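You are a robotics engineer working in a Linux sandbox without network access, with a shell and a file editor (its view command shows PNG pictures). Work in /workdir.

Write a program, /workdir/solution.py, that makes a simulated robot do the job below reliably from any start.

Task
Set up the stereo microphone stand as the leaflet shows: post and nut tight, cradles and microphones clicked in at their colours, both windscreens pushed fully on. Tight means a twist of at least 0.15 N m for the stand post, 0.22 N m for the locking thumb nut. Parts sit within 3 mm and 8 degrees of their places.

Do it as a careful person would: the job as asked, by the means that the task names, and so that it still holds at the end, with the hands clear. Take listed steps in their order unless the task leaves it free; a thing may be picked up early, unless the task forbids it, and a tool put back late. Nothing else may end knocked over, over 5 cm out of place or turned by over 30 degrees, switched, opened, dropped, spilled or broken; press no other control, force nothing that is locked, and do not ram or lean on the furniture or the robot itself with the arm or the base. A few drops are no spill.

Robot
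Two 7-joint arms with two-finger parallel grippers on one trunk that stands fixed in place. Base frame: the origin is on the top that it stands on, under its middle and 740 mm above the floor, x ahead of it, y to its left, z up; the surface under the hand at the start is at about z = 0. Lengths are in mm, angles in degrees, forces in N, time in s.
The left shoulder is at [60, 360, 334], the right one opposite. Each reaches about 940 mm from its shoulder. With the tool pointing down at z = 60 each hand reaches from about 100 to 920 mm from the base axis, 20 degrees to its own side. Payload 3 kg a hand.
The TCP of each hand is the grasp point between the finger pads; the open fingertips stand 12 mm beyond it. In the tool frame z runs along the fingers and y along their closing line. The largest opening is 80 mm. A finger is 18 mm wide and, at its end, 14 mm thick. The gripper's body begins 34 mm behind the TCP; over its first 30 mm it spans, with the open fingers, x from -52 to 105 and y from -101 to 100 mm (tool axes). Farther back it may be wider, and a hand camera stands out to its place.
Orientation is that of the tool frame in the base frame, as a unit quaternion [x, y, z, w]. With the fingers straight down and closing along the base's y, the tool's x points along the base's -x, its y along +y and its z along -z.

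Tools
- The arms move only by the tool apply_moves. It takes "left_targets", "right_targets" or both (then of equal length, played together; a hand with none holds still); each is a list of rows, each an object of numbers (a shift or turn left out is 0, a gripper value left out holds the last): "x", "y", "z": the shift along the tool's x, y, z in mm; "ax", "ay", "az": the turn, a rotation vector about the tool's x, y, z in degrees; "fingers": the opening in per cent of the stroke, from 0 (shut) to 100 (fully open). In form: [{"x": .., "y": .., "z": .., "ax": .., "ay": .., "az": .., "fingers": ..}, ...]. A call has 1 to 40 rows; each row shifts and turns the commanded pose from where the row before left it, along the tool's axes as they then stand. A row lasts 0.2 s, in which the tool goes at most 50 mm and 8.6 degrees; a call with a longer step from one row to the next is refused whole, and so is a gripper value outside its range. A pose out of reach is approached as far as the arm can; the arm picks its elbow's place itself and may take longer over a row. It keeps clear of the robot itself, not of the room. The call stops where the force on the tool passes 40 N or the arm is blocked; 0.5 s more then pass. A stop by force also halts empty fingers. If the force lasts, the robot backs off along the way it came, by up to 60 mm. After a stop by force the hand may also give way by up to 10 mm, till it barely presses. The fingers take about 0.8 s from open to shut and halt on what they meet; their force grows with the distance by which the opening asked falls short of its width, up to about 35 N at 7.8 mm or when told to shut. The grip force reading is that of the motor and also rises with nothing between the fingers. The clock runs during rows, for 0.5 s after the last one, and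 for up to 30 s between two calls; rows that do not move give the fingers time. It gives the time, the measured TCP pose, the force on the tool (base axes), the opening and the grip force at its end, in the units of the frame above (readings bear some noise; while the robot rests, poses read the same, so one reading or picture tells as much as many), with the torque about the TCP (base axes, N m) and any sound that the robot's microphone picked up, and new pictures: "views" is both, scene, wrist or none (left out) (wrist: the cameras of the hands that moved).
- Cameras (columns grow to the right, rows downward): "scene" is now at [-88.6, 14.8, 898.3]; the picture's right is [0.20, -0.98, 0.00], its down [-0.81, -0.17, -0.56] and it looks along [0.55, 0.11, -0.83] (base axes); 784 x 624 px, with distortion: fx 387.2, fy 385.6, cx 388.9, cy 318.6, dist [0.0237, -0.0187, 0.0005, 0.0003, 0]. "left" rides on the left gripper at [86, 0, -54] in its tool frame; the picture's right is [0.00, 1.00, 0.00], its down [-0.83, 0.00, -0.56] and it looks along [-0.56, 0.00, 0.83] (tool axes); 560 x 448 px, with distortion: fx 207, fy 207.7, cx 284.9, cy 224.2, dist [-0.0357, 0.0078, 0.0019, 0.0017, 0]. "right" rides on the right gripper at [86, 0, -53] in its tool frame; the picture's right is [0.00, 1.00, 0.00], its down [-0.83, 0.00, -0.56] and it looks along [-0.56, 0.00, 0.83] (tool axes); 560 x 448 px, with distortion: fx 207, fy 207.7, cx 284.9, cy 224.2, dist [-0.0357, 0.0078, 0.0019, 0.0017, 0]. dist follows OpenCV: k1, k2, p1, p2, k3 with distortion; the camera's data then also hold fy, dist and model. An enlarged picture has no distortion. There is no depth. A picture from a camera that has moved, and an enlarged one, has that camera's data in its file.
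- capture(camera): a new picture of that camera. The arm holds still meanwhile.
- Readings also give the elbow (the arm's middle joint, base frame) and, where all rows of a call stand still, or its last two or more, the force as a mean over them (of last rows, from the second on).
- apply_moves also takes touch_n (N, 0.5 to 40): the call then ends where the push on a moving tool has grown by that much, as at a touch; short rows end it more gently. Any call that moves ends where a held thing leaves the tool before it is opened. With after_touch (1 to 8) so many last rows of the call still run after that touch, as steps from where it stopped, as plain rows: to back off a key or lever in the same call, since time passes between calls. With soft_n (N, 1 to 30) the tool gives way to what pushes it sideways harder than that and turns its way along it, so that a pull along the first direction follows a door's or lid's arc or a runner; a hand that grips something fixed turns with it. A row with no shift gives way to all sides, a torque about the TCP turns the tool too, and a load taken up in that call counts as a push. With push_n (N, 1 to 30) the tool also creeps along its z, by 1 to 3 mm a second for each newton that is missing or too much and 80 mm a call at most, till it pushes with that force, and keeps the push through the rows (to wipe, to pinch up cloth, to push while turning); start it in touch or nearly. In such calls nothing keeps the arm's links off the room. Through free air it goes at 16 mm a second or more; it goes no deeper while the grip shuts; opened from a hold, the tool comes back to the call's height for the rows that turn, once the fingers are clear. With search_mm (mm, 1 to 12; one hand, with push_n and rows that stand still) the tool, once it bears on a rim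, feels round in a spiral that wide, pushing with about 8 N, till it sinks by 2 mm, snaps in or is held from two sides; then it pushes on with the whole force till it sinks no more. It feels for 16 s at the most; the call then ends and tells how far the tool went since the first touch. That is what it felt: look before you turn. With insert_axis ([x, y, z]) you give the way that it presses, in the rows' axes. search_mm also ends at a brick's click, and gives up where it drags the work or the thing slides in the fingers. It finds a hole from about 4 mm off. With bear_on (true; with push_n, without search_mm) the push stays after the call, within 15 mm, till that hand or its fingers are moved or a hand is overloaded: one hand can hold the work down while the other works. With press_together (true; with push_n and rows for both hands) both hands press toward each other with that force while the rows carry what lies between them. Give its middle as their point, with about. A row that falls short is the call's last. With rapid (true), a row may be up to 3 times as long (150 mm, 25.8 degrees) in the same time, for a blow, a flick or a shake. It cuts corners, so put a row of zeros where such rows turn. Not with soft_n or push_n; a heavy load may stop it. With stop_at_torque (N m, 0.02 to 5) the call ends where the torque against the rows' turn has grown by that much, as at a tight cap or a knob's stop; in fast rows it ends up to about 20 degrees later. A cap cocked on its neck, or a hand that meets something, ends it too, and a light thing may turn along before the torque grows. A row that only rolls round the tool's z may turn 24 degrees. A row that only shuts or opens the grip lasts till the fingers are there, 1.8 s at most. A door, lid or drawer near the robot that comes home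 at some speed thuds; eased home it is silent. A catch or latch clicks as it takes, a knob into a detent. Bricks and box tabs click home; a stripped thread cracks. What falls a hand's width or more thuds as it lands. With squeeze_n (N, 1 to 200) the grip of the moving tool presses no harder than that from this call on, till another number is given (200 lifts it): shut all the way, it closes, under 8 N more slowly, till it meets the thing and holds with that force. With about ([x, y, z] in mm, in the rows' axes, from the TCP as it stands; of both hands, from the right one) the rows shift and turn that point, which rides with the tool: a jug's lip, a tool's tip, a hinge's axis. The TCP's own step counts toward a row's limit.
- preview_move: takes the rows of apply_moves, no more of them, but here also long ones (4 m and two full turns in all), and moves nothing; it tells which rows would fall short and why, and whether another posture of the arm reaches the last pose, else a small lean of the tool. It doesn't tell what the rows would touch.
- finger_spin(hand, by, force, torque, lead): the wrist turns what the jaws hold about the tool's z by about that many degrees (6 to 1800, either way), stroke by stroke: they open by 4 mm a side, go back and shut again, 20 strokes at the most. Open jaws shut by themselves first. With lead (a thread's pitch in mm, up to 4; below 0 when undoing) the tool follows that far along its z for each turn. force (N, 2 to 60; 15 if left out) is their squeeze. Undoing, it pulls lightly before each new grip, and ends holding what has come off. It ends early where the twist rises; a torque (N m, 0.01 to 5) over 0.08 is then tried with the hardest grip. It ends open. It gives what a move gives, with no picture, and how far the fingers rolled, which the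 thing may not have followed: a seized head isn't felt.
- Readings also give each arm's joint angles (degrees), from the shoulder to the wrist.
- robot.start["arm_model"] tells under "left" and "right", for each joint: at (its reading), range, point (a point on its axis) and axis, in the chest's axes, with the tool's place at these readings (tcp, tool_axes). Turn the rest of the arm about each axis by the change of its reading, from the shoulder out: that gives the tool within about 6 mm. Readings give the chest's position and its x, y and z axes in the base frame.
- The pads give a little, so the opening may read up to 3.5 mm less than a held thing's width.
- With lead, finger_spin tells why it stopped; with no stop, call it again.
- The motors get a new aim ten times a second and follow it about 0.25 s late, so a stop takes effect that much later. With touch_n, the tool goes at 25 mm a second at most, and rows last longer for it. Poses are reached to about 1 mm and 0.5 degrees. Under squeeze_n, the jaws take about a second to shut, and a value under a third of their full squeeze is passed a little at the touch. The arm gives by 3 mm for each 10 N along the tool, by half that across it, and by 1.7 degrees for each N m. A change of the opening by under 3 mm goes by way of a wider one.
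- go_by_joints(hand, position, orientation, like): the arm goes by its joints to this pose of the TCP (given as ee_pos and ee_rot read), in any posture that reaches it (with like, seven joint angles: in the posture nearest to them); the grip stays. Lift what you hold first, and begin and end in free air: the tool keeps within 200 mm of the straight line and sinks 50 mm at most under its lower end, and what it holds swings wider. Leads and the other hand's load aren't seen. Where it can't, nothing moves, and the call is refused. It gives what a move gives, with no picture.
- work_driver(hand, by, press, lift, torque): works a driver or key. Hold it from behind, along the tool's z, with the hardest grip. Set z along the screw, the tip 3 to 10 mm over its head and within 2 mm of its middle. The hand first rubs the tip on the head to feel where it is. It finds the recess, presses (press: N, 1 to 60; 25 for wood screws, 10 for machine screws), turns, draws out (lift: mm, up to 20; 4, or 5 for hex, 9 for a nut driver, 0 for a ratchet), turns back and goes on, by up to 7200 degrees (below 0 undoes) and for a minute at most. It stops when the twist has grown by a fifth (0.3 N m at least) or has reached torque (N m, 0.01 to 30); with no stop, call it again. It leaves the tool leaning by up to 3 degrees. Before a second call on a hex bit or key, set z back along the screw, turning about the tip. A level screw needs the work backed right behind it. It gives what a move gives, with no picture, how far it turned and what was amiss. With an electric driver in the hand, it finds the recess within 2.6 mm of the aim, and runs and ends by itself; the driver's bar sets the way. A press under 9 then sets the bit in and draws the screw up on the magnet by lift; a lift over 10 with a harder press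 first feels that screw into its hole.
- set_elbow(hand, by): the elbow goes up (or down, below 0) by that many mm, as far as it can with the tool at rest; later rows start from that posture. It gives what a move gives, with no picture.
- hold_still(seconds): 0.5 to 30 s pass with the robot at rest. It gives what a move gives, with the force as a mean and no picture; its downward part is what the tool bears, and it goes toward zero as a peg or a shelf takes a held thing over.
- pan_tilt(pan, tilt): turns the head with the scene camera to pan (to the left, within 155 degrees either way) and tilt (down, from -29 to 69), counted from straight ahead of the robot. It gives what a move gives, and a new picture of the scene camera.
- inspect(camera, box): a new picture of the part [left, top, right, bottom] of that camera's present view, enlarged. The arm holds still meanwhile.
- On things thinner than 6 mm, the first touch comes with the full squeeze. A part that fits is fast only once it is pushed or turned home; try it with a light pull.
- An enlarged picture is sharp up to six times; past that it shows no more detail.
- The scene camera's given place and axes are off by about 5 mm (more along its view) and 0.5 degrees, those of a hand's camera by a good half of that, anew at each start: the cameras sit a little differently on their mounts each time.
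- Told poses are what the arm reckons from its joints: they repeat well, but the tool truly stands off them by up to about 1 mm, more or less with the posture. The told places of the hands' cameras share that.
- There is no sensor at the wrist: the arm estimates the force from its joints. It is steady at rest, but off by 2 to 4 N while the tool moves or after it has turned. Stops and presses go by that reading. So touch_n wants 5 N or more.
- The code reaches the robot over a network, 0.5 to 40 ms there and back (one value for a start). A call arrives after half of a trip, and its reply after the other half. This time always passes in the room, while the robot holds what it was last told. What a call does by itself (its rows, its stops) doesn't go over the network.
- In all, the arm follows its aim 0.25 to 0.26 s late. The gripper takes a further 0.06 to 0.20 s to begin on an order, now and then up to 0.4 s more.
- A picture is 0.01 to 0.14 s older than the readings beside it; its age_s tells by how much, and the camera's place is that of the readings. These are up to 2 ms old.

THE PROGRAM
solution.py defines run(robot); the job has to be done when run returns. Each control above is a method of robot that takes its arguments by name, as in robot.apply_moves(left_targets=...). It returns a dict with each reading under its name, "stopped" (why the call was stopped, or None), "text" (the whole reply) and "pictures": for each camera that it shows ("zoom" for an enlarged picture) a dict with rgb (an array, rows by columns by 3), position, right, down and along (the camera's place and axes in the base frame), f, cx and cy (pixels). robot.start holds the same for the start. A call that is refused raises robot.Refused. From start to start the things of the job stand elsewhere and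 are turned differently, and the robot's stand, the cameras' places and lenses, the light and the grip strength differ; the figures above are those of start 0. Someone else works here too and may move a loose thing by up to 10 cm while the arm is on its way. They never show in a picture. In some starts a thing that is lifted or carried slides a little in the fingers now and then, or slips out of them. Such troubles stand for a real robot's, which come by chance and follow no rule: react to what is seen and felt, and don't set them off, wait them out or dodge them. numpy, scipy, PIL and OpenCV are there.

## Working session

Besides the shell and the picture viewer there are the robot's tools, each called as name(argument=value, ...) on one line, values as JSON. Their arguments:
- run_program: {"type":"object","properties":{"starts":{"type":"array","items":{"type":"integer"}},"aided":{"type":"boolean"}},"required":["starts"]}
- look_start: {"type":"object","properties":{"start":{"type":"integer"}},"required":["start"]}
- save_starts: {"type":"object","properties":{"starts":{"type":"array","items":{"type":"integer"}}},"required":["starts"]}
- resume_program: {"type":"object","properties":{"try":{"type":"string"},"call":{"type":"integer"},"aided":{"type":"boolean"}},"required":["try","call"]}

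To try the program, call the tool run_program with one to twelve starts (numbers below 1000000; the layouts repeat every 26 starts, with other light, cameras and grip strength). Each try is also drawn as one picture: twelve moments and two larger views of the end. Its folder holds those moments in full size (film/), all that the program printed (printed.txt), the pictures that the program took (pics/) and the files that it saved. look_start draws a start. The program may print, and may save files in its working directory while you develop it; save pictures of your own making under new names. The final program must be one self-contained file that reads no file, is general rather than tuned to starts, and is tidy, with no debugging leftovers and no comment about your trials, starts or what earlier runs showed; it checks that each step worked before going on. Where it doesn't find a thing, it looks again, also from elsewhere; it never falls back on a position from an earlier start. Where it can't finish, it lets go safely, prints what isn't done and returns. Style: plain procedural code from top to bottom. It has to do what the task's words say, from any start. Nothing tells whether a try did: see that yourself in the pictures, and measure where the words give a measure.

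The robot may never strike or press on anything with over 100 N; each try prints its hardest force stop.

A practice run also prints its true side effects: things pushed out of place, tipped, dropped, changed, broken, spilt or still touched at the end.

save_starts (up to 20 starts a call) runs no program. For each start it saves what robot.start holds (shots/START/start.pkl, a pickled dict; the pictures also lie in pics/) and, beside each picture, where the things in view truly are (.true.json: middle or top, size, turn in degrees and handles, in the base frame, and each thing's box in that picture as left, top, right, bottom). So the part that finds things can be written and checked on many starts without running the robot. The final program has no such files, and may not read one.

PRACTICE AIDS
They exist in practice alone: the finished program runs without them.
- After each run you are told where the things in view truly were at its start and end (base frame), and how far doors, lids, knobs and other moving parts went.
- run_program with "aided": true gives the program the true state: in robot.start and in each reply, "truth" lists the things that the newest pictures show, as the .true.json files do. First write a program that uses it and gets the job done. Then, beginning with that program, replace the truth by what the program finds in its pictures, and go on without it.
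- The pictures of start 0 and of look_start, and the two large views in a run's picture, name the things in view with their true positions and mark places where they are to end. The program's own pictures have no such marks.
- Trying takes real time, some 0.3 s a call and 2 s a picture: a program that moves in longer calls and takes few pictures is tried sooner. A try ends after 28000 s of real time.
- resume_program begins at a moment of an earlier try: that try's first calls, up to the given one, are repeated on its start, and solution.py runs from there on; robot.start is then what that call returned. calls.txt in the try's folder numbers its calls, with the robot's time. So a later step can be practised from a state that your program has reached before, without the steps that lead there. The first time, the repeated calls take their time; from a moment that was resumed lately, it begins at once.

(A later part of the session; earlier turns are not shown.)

run_program(starts=[121,122,123,124,125,126,127,128,129,130,131,145], aided=true)

```text
start 121: the program ran to its end; ended at 515 s after 209 calls; force stops 0; side effects: none; picture: runs/044_start121/film.png
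truly, at the start (base frame, mm): microphone stand foot middle [521.0, -3.0, 30.0], turned 155.0 degrees; damping ring middle [637.0, 169.0, 14.0], turned -83.0 degrees; stereo bar middle [404.0, 220.0, 31.0], turned 90.0 degrees; foam windscreen middle [423.0, -297.0, 32.0], turned 91.0 degrees; foam windscreen middle [423.0, -237.0, 32.0], turned 91.0 degrees; stand post middle [402.0, -170.0, 71.0], turned 90.0 degrees; locking thumb nut middle [583.0, 227.0, 17.0], turned 37.0 degrees; microphone cradle middle [499.0, 303.0, 28.0], turned -20.0 degrees; white banded microphone middle [549.0, -192.0, 24.0], turned -13.0 degrees; microphone cradle middle [514.0, 203.0, 28.0], turned 86.0 degrees; red banded microphone middle [643.0, -289.0, 19.0], turned 176.0 degrees; bar rest middle [404.0, 220.0, 15.0], turned 90.0 degrees; microphone project board middle [511.0, -9.0, 5.0], turned 90.0 degrees; microphone caddy middle [492.0, -229.0, 19.0], turned 90.0 degrees
truly, at the end (base frame, mm): microphone stand foot middle [520.0, -4.0, 30.0], turned 146.0 degrees; stereo bar middle [521.0, -4.0, 148.0], turned -27.0 degrees; foam windscreen middle [423.0, -297.0, 32.0], turned 91.0 degrees; foam windscreen middle [423.0, -237.0, 32.0], turned 91.0 degrees; stand post middle [520.0, -4.0, 96.0], turned 95.0 degrees; locking thumb nut middle [520.0, -4.0, 154.0], turned -33.0 degrees; microphone cradle middle [499.0, 303.0, 28.0], turned -20.0 degrees; white banded microphone middle [548.0, -192.0, 24.0], turned -13.0 degrees; microphone cradle middle [514.0, 203.0, 28.0], turned 86.0 degrees; red banded microphone middle [643.0, -289.0, 19.0], turned 176.0 degrees; microphone project board middle [511.0, -9.0, 5.0], turned 90.0 degrees; microphone caddy middle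 [492.0, -229.0, 19.0], turned 90.0 degrees; bar rest middle [404.0, 220.0, 15.0], turned 90.0 degrees; microphone stand leaflet middle [212.0, -59.0, 133.0], turned 92.0 degrees; green patch plug middle [371.0, -471.0, 7.0], turned 71.0 degrees; green patch plug middle [371.0, -519.0, 7.0], turned -71.0 degrees
900 0.17 1  p311 f155
25 0.20 1  p308 f155
The post is on.
Setback: the fingers did not close on the part alone.
The ring is on.
The bar is on.
900 0.24 1 n239 p310 f155
25 0.30 1 n239 p308 f155
25 1.00 0 n238 p308 f155
hard g43 [] n232 p309 f146

start 122: the program ran to its end; ended at 539 s after 229 calls; force stops 0; side effects: none; picture: runs/044_start122/film.png
truly, at the start (base frame, mm): microphone stand foot middle [411.0, -20.0, 30.0], turned -53.0 degrees; damping ring middle [426.0, 334.0, 14.0], turned 38.0 degrees; stereo bar middle [348.0, 200.0, 31.0], turned 90.0 degrees; foam windscreen middle [364.0, -317.0, 32.0], turned 90.0 degrees; foam windscreen middle [364.0, -257.0, 32.0], turned 90.0 degrees; stand post middle [343.0, -190.0, 71.0], turned 90.0 degrees; locking thumb nut middle [552.0, 201.0, 17.0], turned -32.0 degrees; microphone cradle middle [410.0, 229.0, 28.0], turned 84.0 degrees; white banded microphone middle [433.0, -264.0, 24.0], turned 6.0 degrees; microphone cradle middle [415.0, 122.0, 28.0], turned -101.0 degrees; red banded microphone middle [496.0, -414.0, 19.0], turned -155.0 degrees; microphone caddy middle [433.0, -250.0, 19.0], turned 90.0 degrees; green patch plug middle [321.0, -471.0, 7.0], turned 71.0 degrees; microphone project board middle [453.0, -30.0, 5.0], turned 90.0 degrees; green patch plug middle [321.0, -519.0, 7.0], turned -71.0 degrees
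truly, at the end (base frame, mm): microphone stand foot middle [410.0, -19.0, 30.0], turned -54.0 degrees; damping ring middle [411.0, -19.0, 134.0], turned -56.0 degrees; stereo bar middle [411.0, -20.0, 148.0], turned -33.0 degrees; foam windscreen middle [364.0, -317.0, 32.0], turned 90.0 degrees; foam windscreen middle [364.0, -257.0, 32.0], turned 90.0 degrees; stand post middle [410.0, -19.0, 96.0], turned 78.0 degrees; locking thumb nut middle [410.0, -19.0, 154.0], turned -90.0 degrees; microphone cradle middle [410.0, 229.0, 28.0], turned 84.0 degrees; white banded microphone middle [433.0, -264.0, 24.0], turned 6.0 degrees; microphone cradle middle [415.0, 122.0, 28.0], turned -101.0 degrees; red banded microphone middle [496.0, -414.0, 19.0], turned -155.0 degrees; microphone project board middle [453.0, -30.0, 5.0], turned 90.0 degrees; microphone stand leaflet middle [161.0, -35.0, 133.0], turned 91.0 degrees; bar rest middle [348.0, 200.0, 15.0], turned 90.0 degrees; microphone caddy middle [433.0, -250.0, 19.0], turned 90.0 degrees; green patch plug middle [321.0, -471.0, 7.0], turned 71.0 degrees
Setback: the foot is not seen in its place.
900 0.17 1  p145 f-54
25 0.20 1  p139 f-54
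The post is on.
The ring is on.
The bar is on.
900 0.24 1 n195 p136 f-54
25 0.30 1 n194 p132 f-54
25 1.00 0 n194 p132 f-54
hard g34 [] n192 p132 f-54

start 123: the program ran to its end; ended at 493 s after 193 calls; force stops 0; side effects: none; picture: runs/044_start123/film.png
truly, at the start (base frame, mm): microphone stand foot middle [542.0, 17.0, 30.0], turned 144.0 degrees; damping ring middle [600.0, 352.0, 14.0], turned 115.0 degrees; stereo bar middle [448.0, 250.0, 31.0], turned 90.0 degrees; foam windscreen middle [464.0, -267.0, 32.0], turned 90.0 degrees; foam windscreen middle [464.0, -207.0, 32.0], turned 90.0 degrees; stand post middle [443.0, -140.0, 71.0], turned 90.0 degrees; locking thumb nut middle [691.0, 142.0, 17.0], turned 93.0 degrees; microphone cradle middle [546.0, 256.0, 28.0], turned 126.0 degrees; white banded microphone middle [586.0, -166.0, 24.0], turned 168.0 degrees; microphone cradle middle [548.0, 154.0, 28.0], turned 61.0 degrees; red banded microphone middle [590.0, -264.0, 31.0], turned 90.0 degrees; bar rest middle [448.0, 250.0, 15.0], turned 90.0 degrees; microphone caddy middle [533.0, -200.0, 19.0], turned 90.0 degrees; green patch plug middle [421.0, -421.0, 7.0], turned 71.0 degrees; microphone project board middle [553.0, 20.0, 5.0], turned 90.0 degrees; green patch plug middle [421.0, -469.0, 7.0], turned -71.0 degrees
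truly, at the end (base frame, mm): microphone stand foot middle [541.0, 17.0, 30.0], turned 144.0 degrees; damping ring middle [541.0, 17.0, 134.0], turned 63.0 degrees; stereo bar middle [541.0, 17.0, 148.0], turned -23.0 degrees; foam windscreen middle [464.0, -267.0, 32.0], turned 90.0 degrees; foam windscreen middle [464.0, -207.0, 32.0], turned 90.0 degrees; stand post middle [541.0, 17.0, 96.0], turned 104.0 degrees; locking thumb nut middle [541.0, 17.0, 154.0], turned 45.0 degrees; microphone cradle middle [546.0, 256.0, 28.0], turned 126.0 degrees; white banded microphone middle [585.0, -166.0, 24.0], turned 169.0 degrees; microphone cradle middle [548.0, 154.0, 28.0], turned 61.0 degrees; red banded microphone middle [590.0, -264.0, 31.0], turned 90.0 degrees; microphone project board middle [553.0, 20.0, 5.0], turned 90.0 degrees; microphone caddy middle [533.0, -200.0, 19.0], turned 90.0 degrees; microphone stand leaflet middle [263.0, 30.0, 133.0], turned 93.0 degrees; bar rest middle [448.0, 250.0, 15.0], turned 90.0 degrees; green patch plug middle [421.0, -421.0, 7.0], turned 71.0 degrees
900 0.17 1  p325 f144
25 0.20 1  p325 f144
The post is on.
The ring is on.
The bar is on.
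900 0.24 1 n303 p320 f144
25 0.30 1 n303 p320 f144
25 1.00 0 n302 p320 f144
hard g31 [] n301 p320 f144

start 124: the program ran to its end; ended at 528 s after 217 calls; force stops 0; side effects: none; picture: runs/044_start124/film.png
truly, at the start (base frame, mm): microphone stand foot middle [437.0, 78.0, 30.0], turned -11.0 degrees; damping ring middle [632.0, 116.0, 14.0], turned 113.0 degrees; stereo bar middle [398.0, 300.0, 31.0], turned 90.0 degrees; foam windscreen middle [414.0, -217.0, 32.0], turned 90.0 degrees; foam windscreen middle [414.0, -157.0, 32.0], turned 90.0 degrees; stand post middle [393.0, -90.0, 71.0], turned 90.0 degrees; locking thumb nut middle [601.0, 217.0, 17.0], turned 178.0 degrees; microphone cradle middle [549.0, 395.0, 28.0], turned -34.0 degrees; white banded microphone middle [585.0, -117.0, 24.0], turned -159.0 degrees; microphone cradle middle [467.0, 281.0, 28.0], turned -156.0 degrees; red banded microphone middle [565.0, -270.0, 19.0], turned 103.0 degrees; microphone caddy middle [483.0, -150.0, 19.0], turned 90.0 degrees; bar rest middle [398.0, 300.0, 15.0], turned 90.0 degrees; microphone project board middle [503.0, 70.0, 5.0], turned 90.0 degrees; microphone stand leaflet middle [212.0, 84.0, 133.0], turned 90.0 degrees; green patch plug middle [371.0, -371.0, 7.0], turned 71.0 degrees
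truly, at the end (base frame, mm): microphone stand foot middle [437.0, 78.0, 30.0], turned -13.0 degrees; damping ring middle [437.0, 77.0, 134.0], turned 108.0 degrees; stereo bar middle [437.0, 78.0, 148.0], turned -35.0 degrees; foam windscreen middle [414.0, -217.0, 32.0], turned 90.0 degrees; foam windscreen middle [414.0, -157.0, 32.0], turned 90.0 degrees; stand post middle [437.0, 78.0, 96.0], turned 88.0 degrees; locking thumb nut middle [437.0, 78.0, 154.0], turned 130.0 degrees; microphone cradle middle [549.0, 395.0, 28.0], turned -34.0 degrees; white banded microphone middle [584.0, -117.0, 24.0], turned -159.0 degrees; microphone cradle middle [467.0, 281.0, 28.0], turned -156.0 degrees; red banded microphone middle [565.0, -270.0, 19.0], turned 103.0 degrees; microphone project board middle [503.0, 70.0, 5.0], turned 90.0 degrees; microphone stand leaflet middle [212.0, 84.0, 133.0], turned 90.0 degrees; bar rest middle [398.0, 300.0, 15.0], turned 90.0 degrees; microphone caddy middle [483.0, -150.0, 19.0], turned 90.0 degrees; green patch plug middle [371.0, -419.0, 7.0], turned -71.0 degrees
900 0.17 1  p114 f-11
25 0.20 1  p103 f-11
The post is on.
The ring is on.
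The bar is on.
Setback: the fingers did not close on the part alone.
900 0.24 1 n50 p104 f-11
25 0.30 1 n47 p101 f-11
25 1.00 0 n47 p101 f-11
hard g34 [] n42 p101 f-13

start 125: the program ran to its end; ended at 499 s after 197 calls; force stops 0; side effects: none; picture: runs/044_start125/film.png
truly, at the start (base frame, mm): microphone stand foot middle [593.0, 67.0, 30.0], turned 84.0 degrees; damping ring middle [604.0, 343.0, 14.0], turned 67.0 degrees; stereo bar middle [398.0, 300.0, 31.0], turned 90.0 degrees; foam windscreen middle [414.0, -217.0, 32.0], turned 90.0 degrees; foam windscreen middle [414.0, -157.0, 32.0], turned 90.0 degrees; stand post middle [393.0, -90.0, 71.0], turned 90.0 degrees; locking thumb nut middle [620.0, 257.0, 17.0], turned 9.0 degrees; microphone cradle middle [507.0, 321.0, 28.0], turned 109.0 degrees; white banded microphone middle [606.0, -144.0, 24.0], turned 32.0 degrees; microphone cradle middle [507.0, 260.0, 28.0], turned -22.0 degrees; red banded microphone middle [564.0, -298.0, 21.0], turned 179.0 degrees; microphone caddy middle [483.0, -150.0, 19.0], turned 90.0 degrees; green patch plug middle [371.0, -371.0, 7.0], turned 71.0 degrees; bar rest middle [398.0, 300.0, 15.0], turned 90.0 degrees; green patch plug middle [371.0, -419.0, 7.0], turned -71.0 degrees; microphone project board middle [503.0, 70.0, 5.0], turned 90.0 degrees
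truly, at the end (base frame, mm): microphone stand foot middle [593.0, 67.0, 30.0], turned 83.0 degrees; stereo bar middle [593.0, 66.0, 148.0], turned -16.0 degrees; foam windscreen middle [414.0, -217.0, 32.0], turned 90.0 degrees; foam windscreen middle [414.0, -157.0, 32.0], turned 90.0 degrees; stand post middle [593.0, 67.0, 96.0], turned 91.0 degrees; locking thumb nut middle [593.0, 67.0, 154.0], turned -16.0 degrees; microphone cradle middle [507.0, 321.0, 28.0], turned 109.0 degrees; white banded microphone middle [606.0, -144.0, 24.0], turned 33.0 degrees; microphone cradle middle [507.0, 260.0, 28.0], turned -22.0 degrees; red banded microphone middle [564.0, -298.0, 21.0], turned 179.0 degrees; microphone project board middle [503.0, 70.0, 5.0], turned 90.0 degrees; microphone caddy middle [483.0, -150.0, 19.0], turned 90.0 degrees; green patch plug middle [371.0, -419.0, 7.0], turned -71.0 degrees; bar rest middle [398.0, 300.0, 15.0], turned 90.0 degrees; green patch plug middle [371.0, -371.0, 7.0], turned 71.0 degrees; microphone stand leaflet middle [222.0, 107.0, 133.0], turned 88.0 degrees
900 0.17 1  p19 f83
25 0.20 1  p9 f83
The post is on.
The ring is on.
The bar is on.
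900 0.24 1 n258 p8 f83
25 0.30 0 n257 p8 f83
25 0.24 1 n256 p8 f83
25 1.00 0 n255 p8 f83
hard g33 [] n253 p8 f83

start 126: the program ran to its end; ended at 489 s after 194 calls; force stops 0; side effects: none; picture: runs/044_start126/film.png
truly, at the start (base frame, mm): microphone stand foot middle [529.0, 92.0, 30.0], turned 167.0 degrees; damping ring middle [661.0, 95.0, 14.0], turned 165.0 degrees; stereo bar middle [398.0, 300.0, 31.0], turned 90.0 degrees; foam windscreen middle [414.0, -217.0, 32.0], turned 90.0 degrees; foam windscreen middle [414.0, -157.0, 32.0], turned 90.0 degrees; stand post middle [393.0, -90.0, 71.0], turned 90.0 degrees; locking thumb nut middle [649.0, 262.0, 17.0], turned 28.0 degrees; microphone cradle middle [471.0, 310.0, 28.0], turned 178.0 degrees; white banded microphone middle [540.0, -154.0, 31.0], turned 90.0 degrees; microphone cradle middle [519.0, 279.0, 28.0], turned 152.0 degrees; red banded microphone middle [570.0, -298.0, 19.0], turned -100.0 degrees; microphone caddy middle [483.0, -150.0, 19.0], turned 90.0 degrees; microphone project board middle [503.0, 70.0, 5.0], turned 90.0 degrees; bar rest middle [398.0, 300.0, 15.0], turned 90.0 degrees; green patch plug middle [371.0, -371.0, 7.0], turned 71.0 degrees
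truly, at the end (base frame, mm): microphone stand foot middle [529.0, 92.0, 30.0], turned 161.0 degrees; damping ring middle [529.0, 92.0, 134.0], turned 166.0 degrees; stereo bar middle [529.0, 91.0, 148.0], turned -29.0 degrees; foam windscreen middle [414.0, -217.0, 32.0], turned 90.0 degrees; foam windscreen middle [414.0, -157.0, 32.0], turned 90.0 degrees; stand post middle [529.0, 92.0, 96.0], turned 79.0 degrees; locking thumb nut middle [529.0, 92.0, 154.0], turned -15.0 degrees; microphone cradle middle [471.0, 310.0, 28.0], turned 178.0 degrees; white banded microphone middle [540.0, -154.0, 31.0], turned 90.0 degrees; microphone cradle middle [519.0, 279.0, 28.0], turned 152.0 degrees; red banded microphone middle [570.0, -298.0, 19.0], turned -100.0 degrees; microphone project board middle [503.0, 70.0, 5.0], turned 90.0 degrees; bar rest middle [398.0, 300.0, 15.0], turned 90.0 degrees; microphone caddy middle [483.0, -150.0, 19.0], turned 90.0 degrees; microphone stand leaflet middle [214.0, 35.0, 133.0], turned 90.0 degrees; green patch plug middle [371.0, -419.0, 7.0], turned -71.0 degrees
900 0.17 1  p285 f167
25 0.20 1  p279 f167
The post is on.
The ring is on.
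The bar is on.
900 0.24 1 n270 p281 f166
25 0.30 1 n270 p279 f166
25 1.00 0 n269 p279 f166
hard g38 [] n266 p278 f161

start 127: the program ran to its end; ended at 516 s after 190 calls; force stops 0; side effects: none; picture: runs/044_start127/film.png
truly, at the start (base frame, mm): microphone stand foot middle [613.0, 91.0, 30.0], turned 72.0 degrees; damping ring middle [637.0, 383.0, 14.0], turned -45.0 degrees; stereo bar middle [448.0, 300.0, 31.0], turned 90.0 degrees; foam windscreen middle [464.0, -217.0, 32.0], turned 90.0 degrees; foam windscreen middle [464.0, -157.0, 32.0], turned 90.0 degrees; stand post middle [443.0, -90.0, 71.0], turned 90.0 degrees; locking thumb nut middle [700.0, 252.0, 17.0], turned -24.0 degrees; microphone cradle middle [538.0, 345.0, 28.0], turned 90.0 degrees; white banded microphone middle [594.0, -108.0, 24.0], turned -113.0 degrees; microphone cradle middle [566.0, 280.0, 28.0], turned -97.0 degrees; red banded microphone middle [578.0, -291.0, 19.0], turned 72.0 degrees; microphone caddy middle [533.0, -150.0, 19.0], turned 90.0 degrees; bar rest middle [448.0, 300.0, 15.0], turned 90.0 degrees; microphone project board middle [553.0, 70.0, 5.0], turned 90.0 degrees; green patch plug middle [421.0, -371.0, 7.0], turned 71.0 degrees; green patch plug middle [421.0, -419.0, 7.0], turned -71.0 degrees
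truly, at the end (base frame, mm): microphone stand foot middle [613.0, 91.0, 30.0], turned 72.0 degrees; damping ring middle [613.0, 90.0, 134.0], turned -81.0 degrees; stereo bar middle [613.0, 90.0, 148.0], turned -21.0 degrees; foam windscreen middle [464.0, -217.0, 32.0], turned 90.0 degrees; foam windscreen middle [464.0, -157.0, 32.0], turned 90.0 degrees; stand post middle [613.0, 91.0, 96.0], turned 91.0 degrees; locking thumb nut middle [613.0, 91.0, 154.0], turned -69.0 degrees; microphone cradle middle [538.0, 345.0, 28.0], turned 90.0 degrees; white banded microphone middle [594.0, -108.0, 24.0], turned -113.0 degrees; microphone cradle middle [566.0, 280.0, 28.0], turned -97.0 degrees; red banded microphone middle [578.0, -291.0, 19.0], turned 72.0 degrees; microphone project board middle [553.0, 70.0, 5.0], turned 90.0 degrees; microphone caddy middle [533.0, -150.0, 19.0], turned 90.0 degrees; bar rest middle [448.0, 300.0, 15.0], turned 90.0 degrees; green patch plug middle [421.0, -419.0, 7.0], turned -71.0 degrees; green patch plug middle [421.0, -371.0, 7.0], turned 71.0 degrees
900 0.17 1  p27 f72
25 0.20 1  p27 f72
The post is on.
The ring is on.
The bar is on.
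900 0.24 1 n201 p20 f72
25 0.30 1 n200 p20 f72
25 1.00 0 n199 p20 f72
hard g24 [] n200 p19 f72

start 128: the program ran to its end; ended at 502 s after 194 calls; force stops 0; side effects: none; picture: runs/044_start128/film.png
truly, at the start (base frame, mm): microphone stand foot middle [522.0, -4.0, 30.0], turned 69.0 degrees; damping ring middle [657.0, -68.0, 14.0], turned 142.0 degrees; stereo bar middle [402.0, 215.0, 31.0], turned 90.0 degrees; foam windscreen middle [419.0, -301.0, 32.0], turned 90.0 degrees; foam windscreen middle [419.0, -241.0, 32.0], turned 90.0 degrees; stand post middle [398.0, -175.0, 71.0], turned 90.0 degrees; locking thumb nut middle [610.0, 278.0, 17.0], turned 145.0 degrees; microphone cradle middle [487.0, 316.0, 28.0], turned 56.0 degrees; white banded microphone middle [545.0, -238.0, 31.0], turned 90.0 degrees; microphone cradle middle [490.0, 162.0, 28.0], turned 65.0 degrees; red banded microphone middle [545.0, -298.0, 31.0], turned 90.0 degrees; microphone project board middle [507.0, -15.0, 5.0], turned 90.0 degrees; bar rest middle [402.0, 215.0, 15.0], turned 90.0 degrees; microphone caddy middle [488.0, -235.0, 19.0], turned 90.0 degrees; green patch plug middle [371.0, -471.0, 7.0], turned 71.0 degrees; green patch plug middle [371.0, -519.0, 7.0], turned -71.0 degrees
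truly, at the end (base frame, mm): microphone stand foot middle [522.0, -4.0, 30.0], turned 69.0 degrees; damping ring middle [522.0, -5.0, 134.0], turned 147.0 degrees; stereo bar middle [523.0, -4.0, 148.0], turned -24.0 degrees; foam windscreen middle [419.0, -302.0, 32.0], turned 90.0 degrees; foam windscreen middle [419.0, -242.0, 32.0], turned 90.0 degrees; stand post middle [522.0, -4.0, 96.0], turned 103.0 degrees; locking thumb nut middle [522.0, -4.0, 154.0], turned 99.0 degrees; microphone cradle middle [487.0, 316.0, 28.0], turned 56.0 degrees; white banded microphone middle [545.0, -238.0, 31.0], turned 90.0 degrees; microphone cradle middle [490.0, 162.0, 28.0], turned 65.0 degrees; red banded microphone middle [545.0, -298.0, 31.0], turned 90.0 degrees; microphone project board middle [507.0, -15.0, 5.0], turned 90.0 degrees; microphone caddy middle [488.0, -235.0, 19.0], turned 90.0 degrees; bar rest middle [402.0, 215.0, 15.0], turned 90.0 degrees; microphone stand leaflet middle [219.0, 14.0, 133.0], turned 88.0 degrees; green patch plug middle [371.0, -471.0, 7.0], turned 71.0 degrees
900 0.17 1  p41 f69
25 0.20 1  p41 f69
The post is on.
The ring is on.
The bar is on.
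900 0.24 1 n3 p34 f69
25 0.30 0 n3 p34 f69
25 0.24 1 n3 p34 f69
25 1.00 0 n2 p34 f69
hard g44 [] n356 p34 f69

start 129: the program ran to its end; ended at 504 s after 199 calls; force stops 0; side effects: none; picture: runs/044_start129/film.png
truly, at the start (base frame, mm): microphone stand foot middle [646.0, -20.0, 30.0], turned -22.0 degrees; damping ring middle [491.0, -98.0, 14.0], turned -66.0 degrees; stereo bar middle [456.0, 212.0, 31.0], turned 90.0 degrees; foam windscreen middle [469.0, -305.0, 32.0], turned 90.0 degrees; foam windscreen middle [469.0, -245.0, 32.0], turned 90.0 degrees; stand post middle [449.0, -178.0, 71.0], turned 90.0 degrees; locking thumb nut middle [592.0, 189.0, 17.0], turned 163.0 degrees; microphone cradle middle [547.0, 257.0, 28.0], turned 90.0 degrees; white banded microphone middle [584.0, -208.0, 24.0], turned -94.0 degrees; microphone cradle middle [565.0, 117.0, 28.0], turned -164.0 degrees; red banded microphone middle [639.0, -279.0, 24.0], turned -85.0 degrees; bar rest middle [456.0, 212.0, 15.0], turned 90.0 degrees; microphone caddy middle [538.0, -238.0, 19.0], turned 90.0 degrees; microphone project board middle [560.0, -19.0, 5.0], turned 90.0 degrees; green patch plug middle [421.0, -471.0, 7.0], turned 71.0 degrees; green patch plug middle [421.0, -519.0, 7.0], turned -71.0 degrees
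truly, at the end (base frame, mm): microphone stand foot middle [646.0, -20.0, 30.0], turned -22.0 degrees; damping ring middle [645.0, -21.0, 134.0], turned -88.0 degrees; stereo bar middle [646.0, -21.0, 148.0], turned -8.0 degrees; foam windscreen middle [469.0, -305.0, 32.0], turned 90.0 degrees; foam windscreen middle [469.0, -245.0, 32.0], turned 90.0 degrees; stand post middle [646.0, -20.0, 96.0], turned 86.0 degrees; locking thumb nut middle [646.0, -20.0, 154.0], turned 174.0 degrees; microphone cradle middle [547.0, 257.0, 28.0], turned 90.0 degrees; white banded microphone middle [584.0, -208.0, 24.0], turned -94.0 degrees; microphone cradle middle [565.0, 117.0, 28.0], turned -164.0 degrees; red banded microphone middle [639.0, -279.0, 24.0], turned -85.0 degrees; microphone project board middle [560.0, -19.0, 5.0], turned 90.0 degrees; microphone caddy middle [538.0, -239.0, 19.0], turned 90.0 degrees; green patch plug middle [421.0, -471.0, 7.0], turned 71.0 degrees; green patch plug middle [421.0, -519.0, 7.0], turned -71.0 degrees; bar rest middle [456.0, 212.0, 15.0], turned 90.0 degrees
900 0.17 1  p115 f-22
25 0.20 1  p112 f-22
The post is on.
The ring is on.
The bar is on.
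900 0.24 1 n91 p111 f-22
25 0.30 1 n92 p108 f-22
25 1.00 0 n92 p108 f-22
hard g40 [] n88 p108 f-22

start 130: the program ran to its end; ended at 492 s after 246 calls; force stops 0; side effects: none; picture: runs/044_start130/film.png
truly, at the start (base frame, mm): microphone stand foot middle [527.0, 70.0, 30.0], turned -155.0 degrees; damping ring middle [387.0, -8.0, 14.0], turned -93.0 degrees; stereo bar middle [398.0, 300.0, 31.0], turned 90.0 degrees; foam windscreen middle [414.0, -217.0, 32.0], turned 90.0 degrees; foam windscreen middle [414.0, -157.0, 32.0], turned 90.0 degrees; stand post middle [393.0, -90.0, 71.0], turned 90.0 degrees; locking thumb nut middle [588.0, 387.0, 17.0], turned 102.0 degrees; microphone cradle middle [486.0, 442.0, 28.0], turned -60.0 degrees; white banded microphone middle [527.0, -137.0, 24.0], turned -145.0 degrees; microphone cradle middle [490.0, 374.0, 28.0], turned -38.0 degrees; red banded microphone middle [540.0, -214.0, 31.0], turned 90.0 degrees; bar rest middle [398.0, 300.0, 15.0], turned 90.0 degrees; microphone caddy middle [483.0, -150.0, 19.0], turned 90.0 degrees; microphone project board middle [503.0, 70.0, 5.0], turned 90.0 degrees; microphone stand leaflet middle [212.0, 103.0, 133.0], turned 92.0 degrees; green patch plug middle [371.0, -371.0, 7.0], turned 71.0 degrees
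truly, at the end (base frame, mm): microphone stand foot middle [526.0, 70.0, 30.0], turned -155.0 degrees; damping ring middle [527.0, 69.0, 134.0], turned 140.0 degrees; stereo bar middle [527.0, 70.0, 148.0], turned -21.0 degrees; foam windscreen middle [414.0, -217.0, 32.0], turned 90.0 degrees; foam windscreen middle [414.0, -157.0, 32.0], turned 90.0 degrees; stand post middle [526.0, 70.0, 96.0], turned 88.0 degrees; locking thumb nut middle [402.0, 413.0, 17.0], turned -91.0 degrees; microphone cradle middle [486.0, 442.0, 28.0], turned -60.0 degrees; white banded microphone middle [527.0, -137.0, 24.0], turned -145.0 degrees; microphone cradle middle [490.0, 374.0, 28.0], turned -38.0 degrees; red banded microphone middle [540.0, -214.0, 31.0], turned 90.0 degrees; bar rest middle [398.0, 300.0, 15.0], turned 90.0 degrees; green patch plug middle [371.0, -419.0, 7.0], turned -71.0 degrees; green patch plug middle [371.0, -371.0, 7.0], turned 71.0 degrees; green synthesiser lead middle [262.0, -395.0, 3.0]; microphone stand leaflet middle [212.0, 103.0, 133.0], turned 92.0 degrees
900 0.17 1  p249 f-155
25 0.20 1  p243 f-155
The post is on.
The ring is on.
The bar is on.
Setback: the nut slipped out of the fingers.
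Setback: the left arm does not reach [426. 416. 179.].
Setback: the left arm does not reach [450. 440. 330.].
Setback: the left arm does not reach [450. 440. 330.].
Setback: the left arm does not reach [450. 440. 330.].
Setback: the left arm does not reach [450. 440. 330.].
Setback: the left arm does not reach [450. 440. 330.].
Setback: the left arm does not reach [450. 440. 330.].
Setback: the left arm does not reach [450. 440. 330.].
Setback: the left arm does not reach [450. 440. 330.].
Setback: the left arm does not reach [450. 440. 330.].
Setback: the left arm does not reach [450. 440. 330.].
Setback: the left arm does not reach [450. 440. 330.].
Setback: the left arm does not reach [450. 440. 330.].
Setback: the left arm does not reach [450. 440. 330.].
Setback: the left arm does not reach [450. 440. 330.].
Setback: the left arm does not reach [450. 440. 330.].
Setback: the left arm does not reach [450. 440. 330.].
Setback: the left arm does not reach [450. 440. 330.].
Setback: the left arm does not reach [450. 440. 330.].
Setback: the left arm does not reach [450. 440. 330.].
Setback: the left arm does not reach [450. 440. 330.].
Setback: the left arm does not reach [450. 440. 330.].
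Setback: the left arm does not reach [450. 440. 330.].
Setback: the left arm does not reach [450. 440. 330.].
Setback: the left arm does not reach [450. 440. 330.].
Setback: the left arm does not reach [450. 440. 330.].
Setback: the left arm does not reach [450. 440. 330.].
Setback: the left arm does not reach [450. 440. 330.].
Not done: nut, red cradle, white cradle, red microphone, white microphone, first windscreen, second windscreen.

start 131: the program ran to its end; ended at 497 s after 198 calls; force stops 0; side effects: none; picture: runs/044_start131/film.png
truly, at the start (base frame, mm): microphone stand foot middle [484.0, 40.0, 30.0], turned 11.0 degrees; damping ring middle [577.0, 193.0, 14.0], turned -135.0 degrees; stereo bar middle [460.0, 286.0, 31.0], turned 90.0 degrees; foam windscreen middle [476.0, -231.0, 32.0], turned 90.0 degrees; foam windscreen middle [476.0, -171.0, 32.0], turned 90.0 degrees; stand post middle [455.0, -104.0, 71.0], turned 90.0 degrees; locking thumb nut middle [711.0, 201.0, 17.0], turned 5.0 degrees; microphone cradle middle [552.0, 262.0, 28.0], turned -67.0 degrees; white banded microphone middle [665.0, -151.0, 24.0], turned -19.0 degrees; microphone cradle middle [640.0, 245.0, 28.0], turned 125.0 degrees; red banded microphone middle [664.0, -295.0, 22.0], turned 9.0 degrees; microphone caddy middle [545.0, -164.0, 19.0], turned 90.0 degrees; green patch plug middle [421.0, -371.0, 7.0], turned 71.0 degrees; bar rest middle [460.0, 286.0, 15.0], turned 90.0 degrees; green patch plug middle [421.0, -419.0, 7.0], turned -71.0 degrees; microphone project board middle [565.0, 56.0, 5.0], turned 90.0 degrees
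truly, at the end (base frame, mm): microphone stand foot middle [484.0, 40.0, 30.0], turned 10.0 degrees; damping ring middle [484.0, 41.0, 134.0], turned -70.0 degrees; stereo bar middle [484.0, 40.0, 148.0], turned -26.0 degrees; foam windscreen middle [475.0, -231.0, 32.0], turned 90.0 degrees; foam windscreen middle [475.0, -171.0, 32.0], turned 90.0 degrees; stand post middle [484.0, 40.0, 96.0], turned 95.0 degrees; locking thumb nut middle [484.0, 40.0, 154.0], turned -49.0 degrees; microphone cradle middle [552.0, 262.0, 28.0], turned -67.0 degrees; white banded microphone middle [665.0, -151.0, 24.0], turned -19.0 degrees; microphone cradle middle [640.0, 245.0, 28.0], turned 125.0 degrees; red banded microphone middle [664.0, -295.0, 22.0], turned 9.0 degrees; microphone project board middle [565.0, 56.0, 5.0], turned 90.0 degrees; microphone stand leaflet middle [275.0, 83.0, 133.0], turned 89.0 degrees; microphone caddy middle [544.0, -164.0, 19.0], turned 90.0 degrees; bar rest middle [460.0, 286.0, 15.0], turned 90.0 degrees; green patch plug middle [421.0, -419.0, 7.0], turned -71.0 degrees
900 0.17 1  p89 f11
25 0.20 1  p85 f11
The post is on.
The ring is on.
The bar is on.
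900 0.24 1 n223 p85 f11
25 0.30 1 n221 p85 f11
25 1.00 0 n221 p85 f11
hard g38 [] n216 p85 f10

start 145: the program ran to its end; ended at 510 s after 205 calls; force stops 0; side effects: none; picture: runs/044_start145/film.png
truly, at the start (base frame, mm): microphone stand foot middle [434.0, 100.0, 30.0], turned 4.0 degrees; damping ring middle [640.0, 17.0, 14.0], turned -169.0 degrees; stereo bar middle [398.0, 300.0, 31.0], turned 90.0 degrees; foam windscreen middle [414.0, -217.0, 32.0], turned 90.0 degrees; foam windscreen middle [414.0, -157.0, 32.0], turned 90.0 degrees; stand post middle [393.0, -90.0, 71.0], turned 90.0 degrees; locking thumb nut middle [536.0, 289.0, 17.0], turned -77.0 degrees; microphone cradle middle [474.0, 412.0, 28.0], turned 131.0 degrees; white banded microphone middle [529.0, -118.0, 24.0], turned -96.0 degrees; microphone cradle middle [488.0, 275.0, 28.0], turned 90.0 degrees; red banded microphone middle [521.0, -265.0, 19.0], turned -84.0 degrees; microphone caddy middle [483.0, -150.0, 19.0], turned 90.0 degrees; bar rest middle [398.0, 300.0, 15.0], turned 90.0 degrees; microphone project board middle [503.0, 70.0, 5.0], turned 90.0 degrees; green patch plug middle [371.0, -371.0, 7.0], turned 71.0 degrees; green patch plug middle [371.0, -419.0, 7.0], turned -71.0 degrees
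truly, at the end (base frame, mm): microphone stand foot middle [434.0, 100.0, 30.0], turned 4.0 degrees; damping ring middle [434.0, 99.0, 134.0], turned -174.0 degrees; stereo bar middle [435.0, 100.0, 148.0], turned -37.0 degrees; foam windscreen middle [414.0, -217.0, 32.0], turned 90.0 degrees; foam windscreen middle [414.0, -157.0, 32.0], turned 90.0 degrees; stand post middle [434.0, 100.0, 96.0], turned 90.0 degrees; locking thumb nut middle [434.0, 100.0, 154.0], turned -138.0 degrees; microphone cradle middle [474.0, 412.0, 28.0], turned 131.0 degrees; white banded microphone middle [529.0, -118.0, 24.0], turned -96.0 degrees; microphone cradle middle [462.0, 356.0, 28.0], turned 94.0 degrees; red banded microphone middle [521.0, -265.0, 19.0], turned -84.0 degrees; microphone project board middle [503.0, 70.0, 5.0], turned 90.0 degrees; microphone stand leaflet middle [214.0, 86.0, 133.0], turned 87.0 degrees; bar rest middle [398.0, 300.0, 15.0], turned 90.0 degrees; microphone caddy middle [483.0, -150.0, 19.0], turned 90.0 degrees; green patch plug middle [371.0, -419.0, 7.0], turned -71.0 degrees
900 0.17 1  p92 f4
25 0.20 1  p92 f4
The post is on.
The ring is on.
The bar is on.
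900 0.24 1 n134 p91 f4
25 0.30 1 n134 p86 f4
25 1.00 0 n133 p86 f4
hard g26 [] n132 p86 f4
```

```bash
cd /workdir && cp bak/solution_036.py solution.py && md5sum solution.py && sed -n 734,852p solution.py && sed -n 920,1102p solution.py; sed -n 150,200p runs/044_start130/calls.txt | awk '{printf "%s:%s:%s ", $1,$2,$4}'; ls src; cat mk.sh; cat ed.py
```

```text
6dbdd3532ce00c11a8c7d80b5a5c590c  solution.py
def tool(job, hand):
    return frame(job.readings[hand + '_ee_pos'] + job.offset[hand],
                 Rot.from_quat(job.readings[hand + '_ee_rot']).as_matrix())


def width(job, hand):
    return job.readings[hand + '_gripper_width']


def force_on(job, hand):
    return np.array(job.readings[hand + '_contact_force'])


def downward(point, yaw):
    """A tool frame with the fingers straight down."""
    return frame(point) @ turn('z', yaw) @ turn('y', 180)


def yaw_of(T):
    return bearing(-(swing(T[:3, 2], -UP) @ T)[:3, 0])


def from_shoulder(job, hand, point):
    return np.asarray(point)[:2] - job.robot.start['arm_model'][hand]['point'][0][:2]


def heading(job, hand, point):
    return bearing(from_shoulder(job, hand, point))


def wrist_angle(job, hand, T):
    """About what the last joint reads at this tool frame; its range's middle is -45."""
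    return wrap(SIDE[hand] * (yaw_of(T) - heading(job, hand, T[:3, 3])) + 45) - 45


def way(A, B, pace, swivel=0.0):
    """Frames, a row apart, that lead straight from A to B, swivelling about the vertical."""
    rest = untwist(inv(turn('z', swivel) @ A) @ B)[3:]
    shift = B[:3, 3] - A[:3, 3]
    n = int(max(norm(shift) / pace, (abs(swivel) + norm(rest)) / min(8.3, pace))) + 1
    return [frame(A[:3, 3] + t * shift,
                  (turn('z', t * swivel) @ A @ twist(np.r_[0, 0, 0, t * rest]))[:3, :3])
            for t in np.arange(1, n + 1) / n]


def check_move(job, hand, reply):
    """Make sure that a move came to its end, with the held part still in the fingers."""
    lost = hand in job.held and width(job, hand) < 6
    if lost or reply['stopped']:
        job.aim[hand] = tool(job, hand)
        raise Setback(f'the {job.held.pop(hand)[0]} slipped out of the fingers' if lost
                      else f'the {hand} arm was {reply["stopped"]}')


def play(job, hand, frames, opening=None, rest=0, **options):
    """Lead the commanded pose through these frames, then rest for some rows."""
    steps = [untwist(inv(A) @ B) for A, B in zip([job.aim[hand]] + frames, frames)]
    rows = [dict(zip(('x', 'y', 'z', 'ax', 'ay', 'az'), step.tolist())) for step in steps]
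    rows += [{} for _ in range(rest)]
    if opening is not None:
        rows[0]['fingers'] = float(np.clip(100 * opening / STROKE, 0, 100))
    for i in range(0, len(rows), 40):
        reply = call(job, 'apply_moves', **{hand + '_targets': rows[i:i + 40]}, **options)
        check_move(job, hand, reply)
    if frames:
        job.aim[hand] = frames[-1]


def glide(job, hand, T, pace=45.0, swivel=0.0, **options):
    """Go straight to T through free air, and learn what the arm falls short by."""
    play(job, hand, way(job.aim[hand], T, pace, swivel), **options)
    miss = untwist(inv(T) @ tool(job, hand))
    job.aim[hand] = T @ twist(miss * (0.4 if norm(miss) < 1.5 else 1.0))
    if norm(miss) > 8:
        raise Setback(f'the {hand} arm does not reach {T[:3, 3].round()}')


def settle(job, hand, T):
    """Go to T as exactly as the arm can."""
    idle = force_on(job, hand)
    for _ in range(5):
        glide(job, hand, T, pace=6.0, rest=1)
        if norm(force_on(job, hand) - idle) > 13:
            job.aim[hand] = tool(job, hand)
            raise Setback(f'the {hand} hand has met something')
        if norm(tool(job, hand)[:3, 3] - T[:3, 3]) < 0.45:
            return


def set_fingers(job, hand, opening):
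    play(job, hand, [], opening=opening, rest=3)
    if norm(tool(job, hand)[:3, 3] - job.aim[hand][:3, 3]) > 1.2:
        job.aim[hand] = tool(job, hand)


def feel(job, hand, T):
    """Take a short step to T; gives the force on the tool once it rests."""
    play(job, hand, way(job.aim[hand], T, 1.5), rest=3)
    return force_on(job, hand)


def swing_arm(job, hand, T, like):
    """Go to T by the joints, into the posture nearest to these joint angles."""
    reply = call(job, 'go_by_joints', hand=hand, position=(T[:3, 3] - job.offset[hand]).tolist(),
                 orientation=Rot.from_matrix(T[:3, :3]).as_quat().tolist(), like=like)
    job.aim[hand] = tool(job, hand)
    check_move(job, hand, reply)


def swivel_to(job, hand, T):
    """The turn about the vertical to T that keeps the last joint within its range."""
    A = job.aim[hand]
    roll = wrist_angle(job, hand, T) - job.readings[hand + '_joint angles'][6]
    rough = SIDE[hand] * roll + heading(job, hand, T[:3, 3]) - heading(job, hand, A[:3, 3])
    return rough + wrap(yaw_of(T) - yaw_of(A) - rough)


# ------------------------------------------------------------ taking pictures

def gap(boxes, T, cloud):
    """The least distance, up to 30 mm, from boxes in the frame T to the points."""
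    P = carry(inv(T), cloud)
    P = P[((P > boxes[:, 0].min(0) - 30) & (P < boxes[:, 1].max(0) + 30)).all(1), None]
    outside = np.maximum(np.maximum(boxes[:, 0] - P, P - boxes[:, 1]), 0)
    return norm(outside, axis=2).min(initial=30.0)


def strain(job, hand, T):
    """How awkward a tool frame is for the arm; infinite out of range or near the other hand."""
    lean = angle(T[:3, 2], -UP)
    roll = wrist_angle(job, hand, T)
    arm = from_shoulder(job, hand, carry(T, (0, 0, -207)))
    ahead, across = (turn('z', -bearing(arm)) @ T)[:2, 2]
    if (lean > 62 or ahead > 0.52 or abs(roll + 45) > 148 - lean / 2 - 50 * abs(across)
            or not 180 < norm(arm) < 795 - lean / 1.5
            or norm((T - aside(job, OTHER[hand]))[:2, 3]) < 245):
        return np.inf
    return lean / 12 + 10 * max(0.0, ahead - 0.3) + abs(roll) / 200 + ((roll + 45) / 125) ** 6


def forearm_gap(job, hand, T):
    """The room between the stand and the forearm's thick end, which lies across the wrist."""
    wrist = carry(T, (0, 0, -207))
    end = frame(wrist) @ turn('z', heading(job, hand, wrist)) @ frame((-88, 0, 0))
    P = carry(inv(end), np.vstack([outline(job, name)[::9] for name in job.stand]))
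    return norm(P - np.clip(P, (0, -80, 0), (0, 80, 0)), axis=1).min() - 55


def turns_about(job, hand, T):
    """Whether the hand is already at T, but facing the other way."""
    move = untwist(inv(job.aim[hand]) @ T)
    return norm(move[:3]) < 70 and norm(move[3:]) > 150


def holds(name, T, grip):
    """The tool frames that hold a part at T by this grip."""
    return [T @ turn('z', a) @ grip for a in range(0, 360, SHAPES[name]['period'] or 15)]


def easiest(job, hand, frames, openings, cloud):
    """The cost of the best of these tool frames, and that frame, raised clear of the ground."""
    options = [(strain(job, hand, T), T) for T in frames if T[2, 2] < -0.4]
    fingers = np.vstack([finger_boxes(opening) for opening in openings])
    corners = np.vstack([lattice(*box.T) for box in np.vstack([fingers, HAND_BOXES + 3 * UP])])
    best = (np.inf, None)
    for cost, T in sorted(options, key=lambda option: option[0]):
        if cost >= best[0]:
            break
        P = carry(T, corners)
        lift = max(0.0, (ground(job, P) + 2 - P[:, 2]).max())
        T = raised(T, lift)
        room = np.array([gap(fingers, T, cloud), gap(HAND_BOXES, T, cloud)])
        if lift < 6.5 and room.min() > 0.3:
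            cost += lift + ((10, 30) / np.minimum(room, (10, 30))).sum() - 3
            cost += max(0.0, 15 - forearm_gap(job, hand, T)) / 2 + 40 * turns_about(job, hand, T)
            cost += 5 ** sum(norm(untwist(inv(F) @ T)) < 10 for F in job.bad_grips)
            best = min(best, (cost, T), key=lambda option: option[0])
    return best


def fitters(name):
    """The hands that can put a part on; the microphones' heads point to the right."""
    return ['right'] if 'windscreen' in name else list(SIDE)


def seating(job, hand, name, grip, across, cloud):
    """The cost and the tool frame of putting a part on its seat by this grip, from above.

    With a windscreen, the hand's camera has to stand out away from the helping hand."""
    if hand not in fitters(name) or 'windscreen' in name and grip[2, 0] < 0:
        return np.inf, None
    frames = holds(name, raised(seat_of(job, name), 2), grip)
    frames = [T for T in frames if angle(T[:3, 2], -UP) < 24]
    return easiest(job, hand, frames, (across, across + 10), cloud)


def ways_to_lay(shape, grip):
    """The leans of the tool that set a part down steadily, each with a cost, the best first."""
    tilts = resting_tilts(shape)
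    ways = []
    for lean in range(-40, 51, 5):
        misses = np.abs(tilts - angle((grip @ turn('y', -lean))[:3, 2], -UP))
        wrong = abs(tilts[misses.argmin()] - tilts[0])
        ways.append((wrong / 3 + misses.min() / 3 + (misses.min() / 12) ** 4, lean))
    return sorted(ways)


def plan_grip(job, hand, name, place):
    """The cost, tool frame, opening and width of the best grip on a loose part at this place.

    Best is one that seats the part, next one that sets it down the right way up."""
    shape, cloud = SHAPES[name], obstacles(job, name)
    best = (np.inf, None, None, None)
    for base, across, grip in sorted(shape['grips'] + askew_grips(shape), key=lambda g: g[0]):
        if base >= best[0] or gap(HAND_BOXES, grip, shape['cloud']) < 2:
            continue
        base += min(seating(job, hand, name, grip, across, cloud)[0] / 3,
                    30 + ways_to_lay(shape, grip)[0][0])
        frames = holds(name, place, grip)
        for slack, extra in ((20, 0.0), (14, 0.5), (9, 1.5), (5, 4.0)):
            if base + extra < best[0]:
                cost, T = easiest(job, hand, frames, (across, across + slack), cloud)
                if base + extra + cost < best[0]:
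                    best = (base + extra + cost, T, across + slack, across)
    return best


def best_hand(job, name, place):
    """The cost of taking a loose part from this place, and the hand that does it best."""
    return min((min(plan_grip(job, hand, name, place)[0], 500)
                + norm(from_shoulder(job, hand, place[:3, 3])) / 10, hand)
               for hand in SIDE)


def bulk(job, hand):
    """Boxes around the hand and what it holds."""
    boxes = [HAND_BOXES, [((-11, -68, -37), (11, 68, 12))]]
    if hand in job.held:
        name, grip = job.held[hand]
        P = carry(inv(grip), SHAPES[name]['cloud'])
        boxes.append([(P.min(0), P.max(0))])
    return np.vstack(boxes)


def headroom(job, hand, frames, room=15):
    """How far these tool frames have to be raised to be clear of everything."""
    boxes, cloud = bulk(job, hand), obstacles(job)
    for lift in range(0, 300, 15):
        if all(gap(boxes, raised(T, lift), cloud) > room for T in frames):
            return lift
    raise Setback(f'the {hand} hand has no clear way')


def travel(job, hand, T, opening=None, rest=0):
    """Go to T: up as far as needed, across and down."""
    swivel = swivel_to(job, hand, T)
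    A, B = job.aim[hand], T
    if headroom(job, hand, way(A, B, 25, swivel)):
        level = max(A[2, 3], B[2, 3])
        A, B = raised(A, level - A[2, 3]), raised(B, level - B[2, 3])
        lift = headroom(job, hand, way(A, B, 25, swivel))
        A, B = raised(A, lift), raised(B, lift)
    if A[2, 3] > job.aim[hand][2, 3] + 1:
        glide(job, hand, A)
    if B[2, 3] > T[2, 3] + 1:
        glide(job, hand, B, swivel=swivel, opening=opening)
        glide(job, hand, T, pace=35, rest=rest)
    else:
        glide(job, hand, T, swivel=swivel, opening=opening, rest=rest)


def aside(job, hand):
    """The hand's resting place, out of the head camera's view of the board."""
    point = (450, 440 * SIDE[hand], 330)
    return downward(point, heading(job, hand, point))


def park(job, hand):
    """Take the hand aside, with its elbow upright."""
    T = aside(job, hand)
    away = norm(untwist(inv(T) @ job.aim[hand])) > 10
    aloft = hand not in job.held and job.aim[hand][2, 3] > 280
    if away and not aloft:
        travel(job, hand, T)
    if away and aloft or abs(job.readings[hand + '_joint angles'][2]) > 12:
        swing_arm(job, hand, T, [-10, -25, 0, 145, 0, 60, 0])


def overlook(job, hand, point):
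    """Bring the hand's camera above a point."""
    T = downward(point + 160 * UP, heading(job, hand, point)) @ frame((-25, 0, 0))
    T = T @ frame((max(0.0, norm(from_shoulder(job, hand, T[:3, 3])) - 720), 0, 0))
    travel(job, hand, raised(T, headroom(job, hand, [T], 20)), opening=STROKE, rest=2)


# ----------------------------------------------------- looking over the bench

def nearest_hand(job, name):
    point = job.place[name][:3, 3]
    return min(fitters(name), key=lambda hand: norm(from_shoulder(job, hand, point)))


150:332.3:inspect 151:335.5:inspect 152:335.6:inspect 153:335.6:inspect 154:339.7:apply_moves 155:339.7:inspect 156:341.4:apply_moves 157:341.4:inspect 158:342.3:apply_moves 159:345.0:apply_moves 160:346.0:apply_moves 161:347.5:apply_moves 162:348.8:apply_moves 163:350.7:apply_moves 164:352.2:apply_moves 165:354.0:apply_moves 166:355.5:apply_moves 167:355.5:inspect 168:358.7:inspect 169:358.8:inspect 170:358.8:inspect 171:363.7:apply_moves 172:363.8:inspect 173:366.3:apply_moves 174:366.4:inspect 175:368.6:apply_moves 176:371.3:apply_moves 177:372.3:apply_moves 178:373.2:apply_moves 179:374.1:apply_moves 180:375.1:apply_moves 181:376.0:apply_moves 182:377.5:apply_moves 183:378.9:apply_moves 184:378.9:inspect 185:402.4:apply_moves 186:403.5:apply_moves 187:404.7:apply_moves 188:405.8:apply_moves 189:406.9:apply_moves 190:408.1:apply_moves 191:409.2:apply_moves 192:410.3:apply_moves 193:411.5:apply_moves 194:412.8:apply_moves 195:414.1:apply_moves 196:417.0:apply_moves 197:417.0:inspect 198:420.1:apply_moves 199:420.1:inspect 200:421.1:apply_moves 00_head.py
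10_geometry.py
20_shapes.py
25_parts.py
30_fitting.py
40_finding.py
50_arms.py
55_cameras.py
60_planning.py
65_survey.py
70_handling.py
80_steps.py
#!/bin/bash
cd /workdir
if [ "$1" = final ]; then cat src/*.py > solution.py; else cat src/*.py dev/hooks.py $1 > solution.py; fi
python3 -c "import solution" && wc -l solution.py
import glob
def sub(old,new):
    hits=[f for f in glob.glob('/workdir/src/*.py')+['/workdir/dev/hooks.py'] if old in open(f).read()]
    assert len(hits)==1 and open(hits[0]).read().count(old)==1,(hits,old[:80])
    s=open(hits[0]).read(); open(hits[0],'w').write(s.replace(old,new))
def fn(name,new):
    import re
    for f in glob.glob('/workdir/src/*.py'):
        s=open(f).read(); m=re.search(r'^def '+name+r'\(.*?(?=\n\n\n|\n*\Z)',s,re.S|re.M)
        if m:
            open(f,'w').write(s[:m.start()]+new.strip('\n')+s[m.end():] if new else s[:m.start()]+s[m.end()+3:]); return
    raise Exception(name)
```

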